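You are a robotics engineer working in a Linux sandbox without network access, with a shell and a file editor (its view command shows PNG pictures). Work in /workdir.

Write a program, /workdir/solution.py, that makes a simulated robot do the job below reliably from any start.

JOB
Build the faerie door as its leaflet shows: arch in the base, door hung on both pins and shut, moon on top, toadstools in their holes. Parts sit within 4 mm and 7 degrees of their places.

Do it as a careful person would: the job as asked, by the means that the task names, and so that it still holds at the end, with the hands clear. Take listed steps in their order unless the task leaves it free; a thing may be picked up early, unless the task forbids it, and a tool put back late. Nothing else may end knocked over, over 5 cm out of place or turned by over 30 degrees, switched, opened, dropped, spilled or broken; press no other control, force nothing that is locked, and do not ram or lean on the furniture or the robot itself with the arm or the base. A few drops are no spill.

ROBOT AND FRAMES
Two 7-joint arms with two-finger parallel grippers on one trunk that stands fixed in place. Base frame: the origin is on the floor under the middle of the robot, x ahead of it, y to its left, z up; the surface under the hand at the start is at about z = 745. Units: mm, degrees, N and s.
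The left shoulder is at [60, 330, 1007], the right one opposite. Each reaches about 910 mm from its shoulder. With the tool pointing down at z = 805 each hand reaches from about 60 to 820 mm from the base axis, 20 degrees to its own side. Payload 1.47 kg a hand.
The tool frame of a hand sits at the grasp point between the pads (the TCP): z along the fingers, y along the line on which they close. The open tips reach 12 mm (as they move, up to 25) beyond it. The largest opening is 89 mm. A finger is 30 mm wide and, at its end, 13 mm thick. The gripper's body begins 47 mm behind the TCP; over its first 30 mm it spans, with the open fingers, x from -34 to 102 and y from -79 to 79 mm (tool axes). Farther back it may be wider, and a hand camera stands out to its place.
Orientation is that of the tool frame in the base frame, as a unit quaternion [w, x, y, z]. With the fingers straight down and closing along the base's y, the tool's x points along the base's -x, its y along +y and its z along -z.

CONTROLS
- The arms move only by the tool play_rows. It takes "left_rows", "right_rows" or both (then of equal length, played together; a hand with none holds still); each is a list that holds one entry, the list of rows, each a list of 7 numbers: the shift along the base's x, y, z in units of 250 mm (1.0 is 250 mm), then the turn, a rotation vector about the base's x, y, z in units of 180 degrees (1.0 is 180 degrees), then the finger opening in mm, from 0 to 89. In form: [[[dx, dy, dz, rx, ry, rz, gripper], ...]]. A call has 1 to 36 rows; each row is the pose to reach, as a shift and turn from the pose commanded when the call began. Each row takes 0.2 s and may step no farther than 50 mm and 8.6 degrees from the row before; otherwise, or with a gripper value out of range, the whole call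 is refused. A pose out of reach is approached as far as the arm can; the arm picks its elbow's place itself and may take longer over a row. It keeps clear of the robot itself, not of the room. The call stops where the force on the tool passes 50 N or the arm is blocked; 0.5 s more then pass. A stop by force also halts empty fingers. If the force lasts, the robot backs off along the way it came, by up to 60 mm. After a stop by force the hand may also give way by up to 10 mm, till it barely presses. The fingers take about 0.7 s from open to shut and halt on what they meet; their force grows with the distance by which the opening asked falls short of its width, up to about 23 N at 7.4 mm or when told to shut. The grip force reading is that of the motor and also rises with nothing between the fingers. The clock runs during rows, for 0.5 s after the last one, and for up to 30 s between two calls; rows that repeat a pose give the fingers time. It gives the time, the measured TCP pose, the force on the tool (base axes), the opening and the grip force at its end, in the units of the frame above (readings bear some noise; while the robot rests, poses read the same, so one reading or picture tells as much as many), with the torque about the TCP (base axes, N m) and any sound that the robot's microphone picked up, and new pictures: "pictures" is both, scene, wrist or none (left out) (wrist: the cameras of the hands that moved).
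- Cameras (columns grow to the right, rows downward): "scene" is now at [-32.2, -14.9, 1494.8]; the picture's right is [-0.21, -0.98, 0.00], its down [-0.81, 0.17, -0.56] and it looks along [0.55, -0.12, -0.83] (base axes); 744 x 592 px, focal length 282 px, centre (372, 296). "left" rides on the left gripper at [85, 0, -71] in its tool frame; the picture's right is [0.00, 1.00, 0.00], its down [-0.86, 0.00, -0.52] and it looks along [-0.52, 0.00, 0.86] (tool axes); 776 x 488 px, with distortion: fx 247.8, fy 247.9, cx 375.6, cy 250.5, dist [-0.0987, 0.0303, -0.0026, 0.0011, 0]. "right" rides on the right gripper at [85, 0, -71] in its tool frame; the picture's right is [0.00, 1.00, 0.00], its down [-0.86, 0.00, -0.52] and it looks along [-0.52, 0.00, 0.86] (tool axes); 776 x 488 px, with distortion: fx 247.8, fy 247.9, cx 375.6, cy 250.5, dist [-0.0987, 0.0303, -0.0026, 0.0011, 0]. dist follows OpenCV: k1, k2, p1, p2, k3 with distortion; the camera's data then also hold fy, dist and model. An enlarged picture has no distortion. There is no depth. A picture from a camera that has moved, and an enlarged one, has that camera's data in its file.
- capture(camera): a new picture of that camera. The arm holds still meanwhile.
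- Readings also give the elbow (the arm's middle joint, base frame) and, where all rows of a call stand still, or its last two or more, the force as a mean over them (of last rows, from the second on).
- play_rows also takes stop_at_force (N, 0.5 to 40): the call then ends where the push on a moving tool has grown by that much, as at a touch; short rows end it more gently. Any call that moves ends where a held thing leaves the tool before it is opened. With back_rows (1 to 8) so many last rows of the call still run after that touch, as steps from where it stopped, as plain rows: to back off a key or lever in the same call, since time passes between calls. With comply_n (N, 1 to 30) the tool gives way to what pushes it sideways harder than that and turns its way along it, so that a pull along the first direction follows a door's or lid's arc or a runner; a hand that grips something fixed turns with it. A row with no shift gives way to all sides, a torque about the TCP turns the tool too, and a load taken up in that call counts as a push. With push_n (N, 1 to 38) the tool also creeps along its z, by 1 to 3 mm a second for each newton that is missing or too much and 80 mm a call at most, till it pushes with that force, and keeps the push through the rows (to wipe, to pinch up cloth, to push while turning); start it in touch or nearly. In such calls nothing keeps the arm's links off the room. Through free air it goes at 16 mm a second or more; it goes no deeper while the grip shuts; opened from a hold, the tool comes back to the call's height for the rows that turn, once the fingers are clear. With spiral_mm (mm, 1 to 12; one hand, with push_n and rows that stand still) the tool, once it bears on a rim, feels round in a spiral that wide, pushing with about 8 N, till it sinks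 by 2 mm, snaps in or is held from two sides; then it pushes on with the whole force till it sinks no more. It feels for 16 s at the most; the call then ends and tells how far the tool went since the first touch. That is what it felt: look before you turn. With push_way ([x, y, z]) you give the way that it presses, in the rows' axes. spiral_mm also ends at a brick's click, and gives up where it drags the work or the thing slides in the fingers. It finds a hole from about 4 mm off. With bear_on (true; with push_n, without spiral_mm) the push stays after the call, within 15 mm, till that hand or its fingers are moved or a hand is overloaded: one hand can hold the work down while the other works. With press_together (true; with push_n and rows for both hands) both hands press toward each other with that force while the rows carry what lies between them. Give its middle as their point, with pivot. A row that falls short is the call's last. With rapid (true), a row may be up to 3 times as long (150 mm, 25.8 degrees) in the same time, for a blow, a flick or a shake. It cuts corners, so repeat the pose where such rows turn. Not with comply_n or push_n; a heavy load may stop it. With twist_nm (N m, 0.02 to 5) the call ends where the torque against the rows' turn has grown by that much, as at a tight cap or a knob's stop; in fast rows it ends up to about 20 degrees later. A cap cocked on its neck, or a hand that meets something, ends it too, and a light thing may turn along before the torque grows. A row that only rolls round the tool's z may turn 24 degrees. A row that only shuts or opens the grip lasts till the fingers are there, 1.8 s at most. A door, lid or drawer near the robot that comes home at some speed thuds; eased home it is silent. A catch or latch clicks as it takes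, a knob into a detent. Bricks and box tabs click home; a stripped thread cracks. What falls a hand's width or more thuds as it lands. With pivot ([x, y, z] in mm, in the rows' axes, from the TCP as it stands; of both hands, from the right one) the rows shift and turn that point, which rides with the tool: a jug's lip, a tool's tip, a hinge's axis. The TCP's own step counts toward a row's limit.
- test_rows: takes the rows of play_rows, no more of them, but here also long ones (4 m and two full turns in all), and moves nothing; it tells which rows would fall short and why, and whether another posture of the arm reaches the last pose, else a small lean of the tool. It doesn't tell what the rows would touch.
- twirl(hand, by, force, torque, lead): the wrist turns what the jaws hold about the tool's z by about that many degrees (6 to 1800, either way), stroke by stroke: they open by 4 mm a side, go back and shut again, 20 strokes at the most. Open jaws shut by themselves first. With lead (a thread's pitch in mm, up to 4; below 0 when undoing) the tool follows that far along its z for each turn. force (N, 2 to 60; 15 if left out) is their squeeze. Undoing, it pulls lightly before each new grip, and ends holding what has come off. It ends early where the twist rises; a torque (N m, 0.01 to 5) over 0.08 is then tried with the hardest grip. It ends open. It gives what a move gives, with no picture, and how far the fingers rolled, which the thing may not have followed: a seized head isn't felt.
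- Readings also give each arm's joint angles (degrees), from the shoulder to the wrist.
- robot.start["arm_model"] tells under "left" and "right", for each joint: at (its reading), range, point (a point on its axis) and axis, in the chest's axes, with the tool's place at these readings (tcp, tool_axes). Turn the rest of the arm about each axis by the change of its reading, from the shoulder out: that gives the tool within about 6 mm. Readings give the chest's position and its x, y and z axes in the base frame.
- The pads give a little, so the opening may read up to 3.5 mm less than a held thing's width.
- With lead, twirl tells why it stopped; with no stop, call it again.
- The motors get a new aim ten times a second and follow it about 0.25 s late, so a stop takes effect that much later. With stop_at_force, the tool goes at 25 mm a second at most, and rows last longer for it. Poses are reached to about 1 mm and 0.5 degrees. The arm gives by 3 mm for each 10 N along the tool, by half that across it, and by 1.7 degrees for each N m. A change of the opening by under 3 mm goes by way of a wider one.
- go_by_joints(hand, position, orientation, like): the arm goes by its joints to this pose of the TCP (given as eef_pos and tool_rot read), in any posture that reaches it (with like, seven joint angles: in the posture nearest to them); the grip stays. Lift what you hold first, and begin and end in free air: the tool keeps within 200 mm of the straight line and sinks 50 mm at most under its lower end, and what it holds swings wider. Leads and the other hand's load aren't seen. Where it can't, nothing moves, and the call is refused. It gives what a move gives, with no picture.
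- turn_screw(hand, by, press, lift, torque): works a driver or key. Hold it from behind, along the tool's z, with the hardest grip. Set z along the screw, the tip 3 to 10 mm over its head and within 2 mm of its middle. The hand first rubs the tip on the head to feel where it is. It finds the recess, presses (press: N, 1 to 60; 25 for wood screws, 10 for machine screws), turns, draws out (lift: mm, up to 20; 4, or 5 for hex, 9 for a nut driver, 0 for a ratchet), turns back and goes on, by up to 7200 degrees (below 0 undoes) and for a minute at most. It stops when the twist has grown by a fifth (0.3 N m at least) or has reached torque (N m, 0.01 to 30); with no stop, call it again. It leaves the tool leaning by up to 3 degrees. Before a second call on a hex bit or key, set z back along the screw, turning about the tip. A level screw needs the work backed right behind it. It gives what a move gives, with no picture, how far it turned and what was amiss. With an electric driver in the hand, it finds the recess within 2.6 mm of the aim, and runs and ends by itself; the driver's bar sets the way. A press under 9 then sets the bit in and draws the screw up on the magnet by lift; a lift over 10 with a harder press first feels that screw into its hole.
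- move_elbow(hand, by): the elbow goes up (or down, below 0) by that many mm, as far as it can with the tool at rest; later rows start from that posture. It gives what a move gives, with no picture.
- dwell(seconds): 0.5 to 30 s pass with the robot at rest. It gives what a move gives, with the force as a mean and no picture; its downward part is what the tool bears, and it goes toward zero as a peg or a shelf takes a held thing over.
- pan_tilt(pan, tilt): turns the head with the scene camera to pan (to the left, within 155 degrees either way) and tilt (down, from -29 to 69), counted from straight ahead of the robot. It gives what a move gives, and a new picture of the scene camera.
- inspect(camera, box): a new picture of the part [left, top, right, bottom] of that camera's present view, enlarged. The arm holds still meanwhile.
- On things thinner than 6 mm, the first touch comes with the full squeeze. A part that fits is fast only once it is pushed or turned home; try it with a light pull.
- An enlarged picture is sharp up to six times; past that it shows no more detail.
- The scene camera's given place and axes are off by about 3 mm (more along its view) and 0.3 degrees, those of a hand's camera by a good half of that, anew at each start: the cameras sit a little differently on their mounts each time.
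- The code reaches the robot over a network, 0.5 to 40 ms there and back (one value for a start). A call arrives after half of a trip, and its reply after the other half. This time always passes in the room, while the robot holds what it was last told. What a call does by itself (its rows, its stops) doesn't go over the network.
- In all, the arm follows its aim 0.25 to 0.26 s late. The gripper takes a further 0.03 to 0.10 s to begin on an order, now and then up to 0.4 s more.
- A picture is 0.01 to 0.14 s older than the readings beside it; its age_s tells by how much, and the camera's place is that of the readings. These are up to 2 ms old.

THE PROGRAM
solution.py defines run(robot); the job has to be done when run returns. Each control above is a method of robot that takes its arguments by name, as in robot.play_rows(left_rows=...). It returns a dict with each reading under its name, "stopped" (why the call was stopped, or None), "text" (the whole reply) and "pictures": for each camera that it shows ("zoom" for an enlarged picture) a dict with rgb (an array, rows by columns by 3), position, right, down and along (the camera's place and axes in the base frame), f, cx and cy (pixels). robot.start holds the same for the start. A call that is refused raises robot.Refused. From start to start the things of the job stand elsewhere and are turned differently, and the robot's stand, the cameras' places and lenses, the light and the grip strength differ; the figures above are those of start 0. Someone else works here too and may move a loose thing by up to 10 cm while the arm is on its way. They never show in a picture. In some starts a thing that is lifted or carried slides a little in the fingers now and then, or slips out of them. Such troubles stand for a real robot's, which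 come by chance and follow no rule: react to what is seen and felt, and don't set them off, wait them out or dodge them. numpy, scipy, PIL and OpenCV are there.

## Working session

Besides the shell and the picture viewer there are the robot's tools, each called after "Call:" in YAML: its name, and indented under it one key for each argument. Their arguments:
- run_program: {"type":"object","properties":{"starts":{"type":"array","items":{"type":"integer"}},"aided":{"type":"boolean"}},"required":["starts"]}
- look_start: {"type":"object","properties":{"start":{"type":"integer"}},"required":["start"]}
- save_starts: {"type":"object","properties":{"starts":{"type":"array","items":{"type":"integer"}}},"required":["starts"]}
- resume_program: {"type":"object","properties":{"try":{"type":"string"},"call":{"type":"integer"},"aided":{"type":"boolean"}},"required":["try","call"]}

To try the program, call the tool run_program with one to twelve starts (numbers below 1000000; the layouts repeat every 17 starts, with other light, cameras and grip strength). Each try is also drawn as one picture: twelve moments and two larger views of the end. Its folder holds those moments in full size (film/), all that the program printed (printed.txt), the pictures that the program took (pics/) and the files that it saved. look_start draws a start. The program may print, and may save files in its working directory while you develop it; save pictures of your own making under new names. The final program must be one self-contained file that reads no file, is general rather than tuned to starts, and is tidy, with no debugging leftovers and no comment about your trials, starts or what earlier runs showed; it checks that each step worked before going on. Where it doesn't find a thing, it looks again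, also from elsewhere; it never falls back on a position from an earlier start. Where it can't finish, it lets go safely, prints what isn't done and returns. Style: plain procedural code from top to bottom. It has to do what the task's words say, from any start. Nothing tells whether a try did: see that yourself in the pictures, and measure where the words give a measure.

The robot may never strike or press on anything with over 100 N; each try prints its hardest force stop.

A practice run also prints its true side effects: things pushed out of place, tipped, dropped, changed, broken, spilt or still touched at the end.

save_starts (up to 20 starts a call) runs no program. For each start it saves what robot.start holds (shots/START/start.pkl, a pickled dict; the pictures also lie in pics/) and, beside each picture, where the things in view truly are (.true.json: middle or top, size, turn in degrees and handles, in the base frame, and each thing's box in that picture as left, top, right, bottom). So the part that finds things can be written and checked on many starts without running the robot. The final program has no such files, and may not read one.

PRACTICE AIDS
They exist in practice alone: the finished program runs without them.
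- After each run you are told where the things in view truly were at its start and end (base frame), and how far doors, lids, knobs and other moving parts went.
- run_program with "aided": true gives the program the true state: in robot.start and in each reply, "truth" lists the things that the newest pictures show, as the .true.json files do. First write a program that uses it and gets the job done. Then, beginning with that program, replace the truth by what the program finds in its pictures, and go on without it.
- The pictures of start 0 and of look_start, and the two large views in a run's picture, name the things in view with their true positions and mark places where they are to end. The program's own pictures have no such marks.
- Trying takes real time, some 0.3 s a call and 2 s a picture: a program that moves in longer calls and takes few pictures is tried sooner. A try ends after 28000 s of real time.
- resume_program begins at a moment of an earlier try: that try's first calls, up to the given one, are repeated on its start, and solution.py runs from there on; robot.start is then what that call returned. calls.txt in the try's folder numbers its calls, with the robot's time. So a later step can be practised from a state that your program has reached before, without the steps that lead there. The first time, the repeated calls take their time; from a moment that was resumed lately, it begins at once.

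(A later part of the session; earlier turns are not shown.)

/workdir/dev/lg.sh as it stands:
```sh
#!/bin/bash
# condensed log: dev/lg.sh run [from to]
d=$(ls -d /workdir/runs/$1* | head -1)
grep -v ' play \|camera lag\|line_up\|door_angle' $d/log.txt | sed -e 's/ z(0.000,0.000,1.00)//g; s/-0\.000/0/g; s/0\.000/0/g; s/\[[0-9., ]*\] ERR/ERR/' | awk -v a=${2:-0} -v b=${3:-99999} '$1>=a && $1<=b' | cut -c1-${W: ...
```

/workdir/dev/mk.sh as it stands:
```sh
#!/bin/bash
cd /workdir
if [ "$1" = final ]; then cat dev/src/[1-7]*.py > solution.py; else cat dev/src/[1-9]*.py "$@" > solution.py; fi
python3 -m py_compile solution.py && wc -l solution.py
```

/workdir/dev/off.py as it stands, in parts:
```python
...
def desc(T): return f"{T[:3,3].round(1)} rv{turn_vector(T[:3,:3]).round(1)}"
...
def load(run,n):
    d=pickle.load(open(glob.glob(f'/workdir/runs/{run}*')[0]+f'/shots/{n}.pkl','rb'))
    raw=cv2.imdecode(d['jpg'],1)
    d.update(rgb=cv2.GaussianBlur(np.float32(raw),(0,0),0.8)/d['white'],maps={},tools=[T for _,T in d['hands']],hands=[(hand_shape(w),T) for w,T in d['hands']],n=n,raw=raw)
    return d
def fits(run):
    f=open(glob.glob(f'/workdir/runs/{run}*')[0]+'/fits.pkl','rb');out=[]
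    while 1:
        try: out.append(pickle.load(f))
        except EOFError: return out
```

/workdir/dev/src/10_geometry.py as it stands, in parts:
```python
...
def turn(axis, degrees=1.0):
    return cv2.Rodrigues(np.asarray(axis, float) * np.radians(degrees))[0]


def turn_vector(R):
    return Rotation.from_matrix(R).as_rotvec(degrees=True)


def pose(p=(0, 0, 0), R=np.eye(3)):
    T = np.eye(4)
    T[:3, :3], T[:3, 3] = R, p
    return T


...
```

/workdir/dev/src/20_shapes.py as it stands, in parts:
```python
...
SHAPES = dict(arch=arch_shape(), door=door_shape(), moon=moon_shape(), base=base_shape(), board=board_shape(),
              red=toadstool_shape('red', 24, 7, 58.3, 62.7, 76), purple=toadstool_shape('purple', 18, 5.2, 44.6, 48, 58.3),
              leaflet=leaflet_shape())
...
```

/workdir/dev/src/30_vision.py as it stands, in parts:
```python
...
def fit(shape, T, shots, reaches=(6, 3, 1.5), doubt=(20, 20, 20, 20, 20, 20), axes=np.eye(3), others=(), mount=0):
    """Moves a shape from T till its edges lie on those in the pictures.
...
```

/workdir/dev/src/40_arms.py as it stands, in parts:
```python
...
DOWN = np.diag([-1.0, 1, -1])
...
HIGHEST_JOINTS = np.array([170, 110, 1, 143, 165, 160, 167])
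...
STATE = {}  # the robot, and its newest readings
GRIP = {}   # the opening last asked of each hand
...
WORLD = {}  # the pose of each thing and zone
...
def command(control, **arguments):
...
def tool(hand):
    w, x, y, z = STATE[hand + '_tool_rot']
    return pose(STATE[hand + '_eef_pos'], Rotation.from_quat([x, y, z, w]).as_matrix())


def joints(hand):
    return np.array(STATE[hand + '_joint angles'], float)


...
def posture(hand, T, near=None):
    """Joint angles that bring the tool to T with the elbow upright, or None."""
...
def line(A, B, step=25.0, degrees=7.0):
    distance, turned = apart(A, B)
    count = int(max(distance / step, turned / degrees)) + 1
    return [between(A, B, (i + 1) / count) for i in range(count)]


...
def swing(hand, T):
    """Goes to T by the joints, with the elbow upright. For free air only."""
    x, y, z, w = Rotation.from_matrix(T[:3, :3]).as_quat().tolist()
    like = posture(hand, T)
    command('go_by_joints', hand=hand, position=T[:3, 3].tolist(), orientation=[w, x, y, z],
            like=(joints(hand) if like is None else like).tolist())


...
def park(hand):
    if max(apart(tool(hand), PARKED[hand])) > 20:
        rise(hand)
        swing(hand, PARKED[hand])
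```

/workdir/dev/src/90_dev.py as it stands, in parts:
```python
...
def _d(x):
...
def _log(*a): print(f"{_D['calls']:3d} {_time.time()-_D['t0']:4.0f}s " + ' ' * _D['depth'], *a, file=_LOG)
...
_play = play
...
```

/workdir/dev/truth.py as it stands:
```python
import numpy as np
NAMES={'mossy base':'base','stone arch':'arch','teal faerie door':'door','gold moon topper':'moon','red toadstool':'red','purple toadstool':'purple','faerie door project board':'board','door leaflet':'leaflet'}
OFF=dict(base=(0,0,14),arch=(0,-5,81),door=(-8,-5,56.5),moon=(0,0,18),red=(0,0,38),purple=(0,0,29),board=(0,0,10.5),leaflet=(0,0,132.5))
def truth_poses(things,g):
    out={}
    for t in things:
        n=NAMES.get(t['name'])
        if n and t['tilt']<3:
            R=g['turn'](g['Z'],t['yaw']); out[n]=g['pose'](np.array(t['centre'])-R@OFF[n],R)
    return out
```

```bash
cd /workdir && cat > dev/exp1.py <<'E'

def run(robot):
    STATE.update(robot.start, robot=robot); GRIP.update(left=89.0, right=89.0)
    WORLD.update(table=pose((480, -40, 745)), walls=pose())
    park('right'); park('left')
    HIGHEST_JOINTS[3] = 175
    def st(l): _log(l, _d(tool('right')), joints('right').round(), 'elbow', STATE['right_elbow'], 'model', posture('right', tool('right')), STATE['stopped'])
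    R = DOWN @ turn(Z, 90)
    swing('right', pose((480, -330, 1000), R)); st('swing')
    for p in ((430,-330,950),(400,-330,900),(370,-330,880),(340,-330,880),(300,-330,880)):
        _play('right', line(tool('right'), pose(p, R))); st('rows')
    r = command('move_elbow', hand='right', by=200); st('elbow')
    _play('right', line(tool('right'), pose((400,-330,1000), R))); st('rows')
    r = command('move_elbow', hand='right', by=200); st('elbow')
    for p in ((400,-330,900),(370,-330,900),(340,-330,900)):
        try: swing('right', pose(p, R)); st('swing')
        except Setback as e: _log(str(e)[:300])
    _play('right', line(tool('right'), pose((400,-330,1000), R))); st('rows')
    _play('right', line(tool('right'), pose((330,0,950), R))); st('rows')
    _play('right', line(tool('right'), pose((240,0,850), R))); st('rows')
    r = command('move_elbow', hand='right', by=200); st('elbow')
    _play('right', line(tool('right'), pose((500,0,1000), R))); st('rows')
    r = command('move_elbow', hand='right', by=200); st('elbow')
E
dev/mk.sh dev/exp1.py
```

```text
1631 solution.py
```

Call:
run_program:
  starts: [7]
  aided: true

```text
start 7: the program ran to its end; ended at 29 s after 20 calls; force stops 0; side effects: none; picture: runs/012_start7/film.png
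truly, at the start (base frame, mm): mossy base middle [614.0, -78.0, 768.0], turned 91.0 degrees; stone arch middle [581.0, 140.0, 835.0], turned -90.0 degrees; teal faerie door middle [472.0, 148.0, 810.0], turned -90.0 degrees; gold moon topper middle [346.0, 111.0, 763.0], turned -75.0 degrees; red toadstool middle [479.0, 57.0, 792.0], turned 70.0 degrees; purple toadstool middle [378.0, -123.0, 783.0], turned -103.0 degrees; faerie door project board middle [517.0, 10.0, 755.0], turned -90.0 degrees; folded green t-shirt middle [507.0, 455.0, 776.0], turned -89.0 degrees; folded green t-shirt middle [517.0, 459.0, 755.0], turned -91.0 degrees
truly, at the end (base frame, mm): mossy base middle [614.0, -78.0, 768.0], turned 91.0 degrees; stone arch middle [581.0, 140.0, 835.0], turned -90.0 degrees; teal faerie door middle [472.0, 148.0, 810.0], turned -90.0 degrees; gold moon topper middle [346.0, 111.0, 763.0], turned -75.0 degrees; red toadstool middle [479.0, 57.0, 792.0], turned 70.0 degrees; purple toadstool middle [378.0, -123.0, 783.0], turned -103.0 degrees; faerie door project board middle [517.0, 10.0, 755.0], turned -90.0 degrees; door leaflet middle [822.0, 99.0, 878.0], turned -91.0 degrees; folded green t-shirt middle [507.0, 455.0, 776.0], turned -89.0 degrees; folded green t-shirt middle [517.0, 459.0, 755.0], turned -91.0 degrees
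```

```bash
cd /workdir && cut -c1-260 runs/012_start7/log.txt | sed 's/ z([-0-9.,]*)//'
```

```text
  3    6s  swing <480.4,-329.9,1000.3 yaw89.8> [ -0. -10.   0. 122.  -0.  68. -90.] elbow [60.8, -329.6, 1304.0] model [  0.1 -10.4   0.  122.5  -0.3  68.2 -89.6] None
  4    8s  rows <428.5,-331.3,951.5 yaw89.8> [ -0. -19.  -0. 139.   0.  60. -90.] elbow [15.9, -326.8, 1299.1] model [ -0.4 -18.8   0.  138.7   0.4  59.8 -90.4] None
  5   10s  rows <398.8,-329.6,898.6 yaw90.4> [  0. -20.   0. 149.  -0.  51. -90.] elbow [7.6, -328.0, 1301.5] model [  0.1 -20.4   0.  149.3  -0.   51.1 -90.4] None
  6   11s  rows <372.1,-329.1,880.4 yaw89.8> [  0. -24.   0. 156.  -0.  48. -90.] elbow [-14.2, -330.9, 1296.9] model None None
  7   12s  rows <339.0,-329.2,880.0 yaw89.8> [  0. -32.  -0. 161.  -0.  51. -90.] elbow [-51.9, -331.2, 1281.7] model None None
  8   13s  rows <297.5,-330.8,880.2 yaw90.3> [  0. -44.  -1. 168.  -1.  56. -90.] elbow [-105.6, -329.2, 1254.9] model None None
  9   14s  elbow <298.0,-330.8,880.5 yaw90.3> [  0. -44.  -1. 168.  -1.  56. -90.] elbow [-106.5, -330.6, 1256.2] model None None
 10   16s  rows <403.5,-329.7,996.3 yaw89.8> [  1. -26.  -1. 137.  -0.  69. -90.] elbow [-21.5, -330.7, 1296.5] model [ -0.2 -25.8   0.  136.8   0.3  69.  -90.1] None
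 11   17s  elbow <403.3,-329.7,996.4 yaw89.8> [  1. -26.  -1. 137.  -0.  69. -90.] elbow [-21.5, -330.7, 1296.5] model [ -0.2 -26.    0.  137.    0.3  68.8 -90.1] None
 12   18s  swing <400.0,-329.6,899.8 yaw90.0> [  2. -20.  -2. 149.  -1.  51. -89.] elbow [8.7, -332.5, 1299.1] model [  0.2 -20.2   0.  148.9  -0.2  51.3 -89.7] None
 13   19s  swing <369.8,-329.7,899.7 yaw90.0> [  2. -27.  -2. 154.  -1.  53. -89.] elbow [-30.1, -336.6, 1294.6] model None None
 14   21s  swing <339.8,-330.3,899.4 yaw90.0> [  2. -34.  -2. 159.  -1.  55. -89.] elbow [-62.5, -334.7, 1279.5] model None None
 15   22s  rows <400.8,-326.4,1001.5 yaw90.0> [  3. -26.  -2. 136.  -1.  70. -89.] elbow [-21.8, -334.6, 1292.7] model [  0.4 -26.2   0.  136.2   0.3  70.4 -89.7] None
 16   26s  rows <328.3,-1.8,950.2 yaw89.9> [ 19.  -9.  30. 128.   5.  59. -43.] elbow [49.5, -304.6, 1302.9] model [ 50.8  -7.7   0.  128.3  -0.   59.3 -39.2] None
 17   29s  rows <241.7,-3.9,846.8 yaw89.9> [ 25.  -9.  37. 147.   8.  41. -35.] elbow [48.2, -303.1, 1303.3] model [ 60.9  -7.1   0.  146.8  -0.1  40.2 -29. ] None
 18   30s  elbow <241.8,-4.2,847.1 yaw89.9> [ 25.  -9.  36. 147.   8.  41. -35.] elbow [48.2, -303.1, 1303.3] model [ 60.8  -7.3   0.  146.9   0.1  40.1 -29.1] None
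 19   33s  rows <500.1,2.5,1002.9 yaw90.0> [ 16.  16.  25.  92.  -7.  73. -48.] elbow [178.7, -275.5, 1272.7] model [ 37.2  14.5   0.   92.9  -0.3  72.4 -52.7] None
 20   34s  elbow <499.7,2.4,1002.6 yaw90.0> [ 16.  16.  25.  92.  -7.  73. -48.] elbow [175.7, -275.0, 1274.5] model [ 37.2  14.4   0.   93.   -0.3  72.4 -52.7] None
```

```bash
cd /workdir && awk '$1>=186 && $1<=200' runs/009_start3/log.txt | grep ' play ' | cut -c1-200 | sed 's/ e \[.*q / q /' | head; awk '$1>=319 && $1<=500' runs/009_start3/log.txt | grep ' play l [0-9][0-9]' | cut -c1-200 | sed 's/ e \[.*q / q /' | head -20;  dev/lg.sh 009 341 700 | grep -v ' hold \| route \|plan_move.*None' | cut -c1-170| head -50
```

```text
186  557s    play r 15 <545.2,-180.8,974.9 yaw-90.0 z(0.000,0.259,-0.97)> q [ 14   4  -2 112  17  62  94]  
188  566s    play r 28 <578.4,-148.8,974.9 yaw-0.0 z(-0.259,0.000,-0.97)> q [12 28  7 76  2 90 19]  
190  614s     play r 22 <341.8,-19.2,947.7 yaw60.0 z(-0.129,-0.224,-0.97)> q [ 26   4  24 114  -4  77  -8]  
192  623s     play r 21 <352.8,-63.5,947.7 yaw-30.0 z(-0.224,0.129,-0.97)> q [ 18  -9  16 129  17  67  56]  
194  634s     play r 8 <349.4,-83.6,1012.6 yaw-29.9 z(-0.220,0.131,-0.97)> q [ 16 -14  14 123  17  78  56]  
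197  654s     play l 43 <327.0,-48.2,873.1 yaw-61.5 z(-0.000,-0.002,-1.00)> q [-52 -25 102 125  30  54 -29]  
199  657s     play l 2 <327.9,-48.2,863.0 yaw-61.5 z(-0.000,-0.002,-1.00)> q [-53 -25 104 126  32  52 -30]  
200  658s     play l 2 <327.9,-48.2,863.0 yaw-61.5 z(-0.000,-0.002,-1.00)> q [-53 -25 104 126  32  52 -30]  
352 1033s     play l 34 <322.1,35.2,855.5 yaw179.6 z(-0.173,0.005,-0.98)> q [  21    1   24  135    8   52 -141]  
358 1043s     play l 13 <311.3,35.3,808.6 yaw179.6 z(-0.173,0.005,-0.98)> q [  22    6   25  139    7   43 -139] 4 
365 1065s     play l 29 <331.3,-202.8,840.7 yaw-179.6 z(-0.164,0.001,-0.99)> q [  39   38   27   88   -9   62 -113]  
387 1105s      play l 15 <332.1,-202.1,805.2 yaw-179.9 z(-0.176,-0.007,-0.98)> q [  39   42   27   89  -10   58 -114] 3 stopped in row 14 (left hand): the
394 1116s    play l 10 <349.3,-203.0,1012.6 yaw179.7 z(-0.173,-0.004,-0.98)> q [  40   35   30   64   -8   88 -114]  
407 1203s     play l 51 <235.9,-70.8,826.6 yaw-41.1 z(0.001,-0.010,-1.00)> q [-34 -48  94 130  58  61 -16]  
413 1211s     play l 12 <236.9,-70.9,781.0 yaw-41.2 z(0.001,-0.010,-1.00)> q [-39 -48 104 131  63  55 -18] 4 
447 1280s    play l 12 <316.1,34.6,1012.6 yaw-44.8 z(0.019,-0.012,-1.00)> q [-29 -45  59 125  38  83 -29]  
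460 1382s     play l 63 <330.2,-134.0,873.2 yaw60.5 z(0.003,0.002,-1.00)> q [-58 -69  89 104  68  86  80]  
464 1391s     play l 14 <329.6,-131.2,821.5 yaw60.5 z(0.003,0.002,-1.00)> q [-57 -72  93 107  74  82  78] 4 
468 1409s     play l 12 <329.3,-131.3,812.1 yaw60.8 z(0.003,0.006,-1.00)> q [-57 -72  94 106  73  82  79] 4 stopped in row 10 (left hand): the force on th
341  943s     !! put_down there is no clear path for the door
341  943s   locate door 
345  956s    measure door [#61,#62] <554.4,-143.8,786.2 yaw56.9 z(-0.062,-0.007,1.00)> sure 0.74 moved ERR[ 0.8 -0.6 -1.5] tilt3.6/4 yaw-0.1
345  975s   clear_around door 
345  975s    locate purple 
349 1000s     measure purple [#63,#64] <312.5,35.7,752.8 yaw164.6 z(0,-0.004,1.00)> sure 0.71 moved ERR[ 1.5 -0.4 -1.2] tilt0.2/0 yaw-6.4
349 1010s    plan_move purple -> [left,grasp(0, -10, 180)c0<0.0,1.4,55.8 yaw-90.0 z(0,-0.174,-0.98)>,goal(board<170.0,-95.2,9.0 yaw0.0>)] (9.3s)
349 1010s    take left purple grasp(0, -10, 180)c0<0.0,1.4,55.8 yaw-90.0 z(0,-0.174,-0.98)> 
353 1035s     measure purple [#65] <309.9,35.5,752.7 yaw-90.4 z(0,-0.003,1.00)> sure 0.59 moved ERR[-1.1 -0.6 -1.3] tilt0.2/0 yaw98.6
364 1053s    put left goal(board<170.0,-95.2,9.0 yaw0.0>) 
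366 1066s     measure board [#66] <425.8,-33.3,742.6 yaw-89.9 z(-0.010,-0.002,1.00)> sure 0.66 moved ERR[ 1.7 -1.3 -1.9] tilt0.6/0 yaw0.1
376 1083s     lower left goal(board<170.0,-95.2,9.0 yaw0.0>) 
391 1110s     lower -> True
391 1110s     let_go left 
393 1114s   locate door 
399 1133s    measure door [#71,#72] <555.8,-144.7,786.2 yaw57.2 z(-0.081,0.008,1.00)> sure 0.76 moved ERR[ 1.1 -0.7 -1.4] tilt4.7/4 yaw0.2
399 1153s   clear_around door 
399 1153s    locate moon 
403 1181s     measure moon [#73,#74] <235.9,-71.6,745.4 yaw48.9 z(-0.001,0.010,1.00)> sure 0.67 moved ERR[ 0.9 -0.5  0.4] tilt0.6/0 yaw-0.1
403 1184s    plan_move moon -> [left,grasp(2, 0, 180)c6<0.0,0.0,35.6 yaw-90.0 z(0,0,-1.00)>,goal(board<-30.1,-70.0,9.0 yaw135.0>)] (2.6s)
403 1184s    take left moon grasp(2, 0, 180)c6<0.0,0.0,35.6 yaw-90.0 z(0,0,-1.00)> 
408 1204s     measure moon [#75] <236.9,-71.3,745.4 yaw48.8 z(-0.001,0.010,1.00)> sure 0.60 moved ERR[ 1.9 -0.1  0.4] tilt0.6/0 yaw-0.2
417 1219s    put left goal(board<-30.1,-70.0,9.0 yaw135.0>) 
419 1224s     measure board [#76] <423.9,-33.5,742.7 yaw-89.9 z(-0.009,-0.002,1.00)> sure 0.33 moved ERR[-0.2 -1.5 -1.8] tilt0.5/0 yaw0.1
429 1242s     lower left goal(board<-30.1,-70.0,9.0 yaw135.0>) 
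444 1271s     lower -> True
444 1271s     let_go left 
446 1276s   locate door 
452 1300s    measure door [#81,#82] <555.9,-145.1,786.4 yaw57.1 z(-0.081,0.011,1.00)> sure 0.75 moved ERR[ 1.1 -0.9 -1.2] tilt4.7/4 yaw0.1
452 1319s   clear_around door 
452 1319s    locate red 
456 1351s     measure red [#83,#84] <330.5,-133.8,752.2 yaw-149.5 z(-0.003,-0.002,1.00)> sure 0.77 moved ERR[ 1.4  0.1 -1.8] tilt0.2/0 yaw-165.5
456 1354s    plan_move red -> [left,grasp(0, 0, 0)c0<0.0,0.0,69.3 yaw90.0 z(0,0,-1.00)>,goal(board<100.0,-95.2,9.0 yaw60.0>)] (2.7s)
456 1354s    take left red grasp(0, 0, 0)c0<0.0,0.0,69.3 yaw90.0 z(0,0,-1.00)> 
461 1384s     measure red [#85] <329.8,-131.0,752.2 yaw-29.5 z(-0.003,-0.002,1.00)> sure 0.64 moved ERR[ 0.7  2.9 -1.8] tilt0.2/0 yaw-45.5
467 1400s    put left goal(board<100.0,-95.2,9.0 yaw60.0>) 
467 1401s     !! put there is no clear path for the red
467 1401s    !! clear_around there is no clear path for the red
467 1401s   recover 
467 1401s    put_down left 
467 1401s     put left goal(board<100.0,-95.2,9.0 yaw0.0>) 
467 1401s      !! put there is no clear path for the red
468 1409s     let_go left 
470 1415s     !! put_down there is no clear path for the red
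470 1415s   locate door 
476 1443s    measure door [#86,#87] <556.3,-145.2,786.2 yaw56.8 z(-0.084,0.013,1.00)> sure 0.77 moved ERR[ 1.4 -0.9 -0.4] tilt4.9/5 yaw-0.2
476 1449s   plan_move door -> [right,grasp(0, 10, 0)c3<1.1,0.0,104.3 yaw180.0 z(-0.174,0,-0.98)>,goal(board<-130.0,-40.0,9.0 yaw0.0>)] (4.7s)
476 1449s   take right door grasp(0, 10, 0)c3<1.1,0.0,104.3 yaw180.0 z(-0.174,0,-0.98)> 
478 1468s    measure door [#88] <556.4,-145.6,786.2 yaw56.7 z(-0.084,0.013,1.00)> sure 0.78 moved ERR[ 1.4 -1.2 -0.4] tilt4.9/5 yaw-0.3
489 1495s   put right goal(board<-130.0,-40.0,9.0 yaw0.0>) 
```

```bash
cd /workdir && cat > /tmp/t.py <<'E'
exec(open('/workdir/dev/off.py').read())
L0=pose((85,0,-70.5),turn(np.array([-24.38,-24.41,87.6])))
W=load('009',4)['world']
for cam,ns in (('right',(4,5,6,7)),('left',(8,9,10,11))):
  for z,d in ((754.5,20),(754,.02)):
    sh=[load('009',n) for n in ns]
    for s in sh: s['camera']=s['tools'][cam=='right']@L0
    T=W['base'].copy();T[2,3]=z;T[:3,:3]=turn(Z,126.4)
    T,m,c=fit(SHAPES['base'],T,sh,(16,8,4,2,1.5,1),(20,20,d,.005,.005,20),mount=1)
    print(cam,desc(T),round(m,2),c[:3,3],turn_vector(c[:3,:3]))
    M=L0@c
    for name,nn in dict(right=(('arch',(28,29)),('door',(30,31)),('red',(41,42))),left=(('arch',(16,17)),('purple',(63,64)),('moon',(73,74))))[cam]:
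        sh=[load('009',n) for n in nn]
        for s in sh: s['camera']=s['tools'][cam=='right']@M
        T0=[f[1] for f in fits('009') if f[0]==name and tuple(f[2])==nn][0]
        T,m,_=fit(SHAPES[name],T0,sh,(4,2,1.5,1));print('    ',name,desc(T),round(m,2),T[:3,2])
E
python3 /tmp/t.py
```

```text
right [ 504.3 -143.4  754.3] rv[ -0.   -0.  126.6] 0.82 [0.55 0.03 0.57] [ 0.19  0.19 -0.21]
     arch [ 479.4 -162.6  768. ] rv[  0.1  -0.1 126.5] 0.67 [ 0. -0.  1.]
     door [382.3  97.8 754.3] rv[  0.2   0.4 -89. ] 0.64 [ 0.   -0.01  1.  ]
     red [325.6 -48.1 753.5] rv[  -0.     0.1 -166.5] 0.7 [ 0. -0.  1.]
right [ 504.3 -143.4  754. ] rv[ -0.   -0.  126.6] 0.82 [ 0.56 -0.01  0.73] [ 0.21  0.19 -0.21]
     arch [ 479.4 -162.7  767.8] rv[  0.1  -0.  126.5] 0.67 [ 0. -0.  1.]
     door [382.3  97.7 754.2] rv[  0.2   0.4 -89. ] 0.64 [ 0.   -0.01  1.  ]
     red [325.6 -48.1 753.3] rv[  -0.     0.1 -166.5] 0.7 [ 0. -0.  1.]
left [ 504.4 -143.3  753.8] rv[ -0.    0.  126.6] 0.8 [0.14 1.03 2.16] [-0.    0.11 -0.09]
     arch [492.5  99.1 754. ] rv[  0.1   0.3 -89.6] 0.71 [ 0. -0.  1.]
     purple [312.5  35.7 752.8] rv[  0.   -0.3 164.6] 0.0 [-0. -0.  1.]
     moon [235.9 -71.6 745.4] rv[-0.5  0.2 48.9] 0.0 [-0.    0.01  1.  ]
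left [ 504.4 -143.3  754. ] rv[ -0.    0.  126.6] 0.8 [0.13 0.95 2.06] [-0.03  0.11 -0.07]
     arch [492.5  99.1 754. ] rv[  0.1   0.3 -89.6] 0.71 [ 0. -0.  1.]
     purple [312.5  35.7 752.8] rv[  0.   -0.3 164.6] 0.0 [-0. -0.  1.]
     moon [235.9 -71.6 745.4] rv[-0.5  0.2 48.9] 0.0 [-0.    0.01  1.  ]
```

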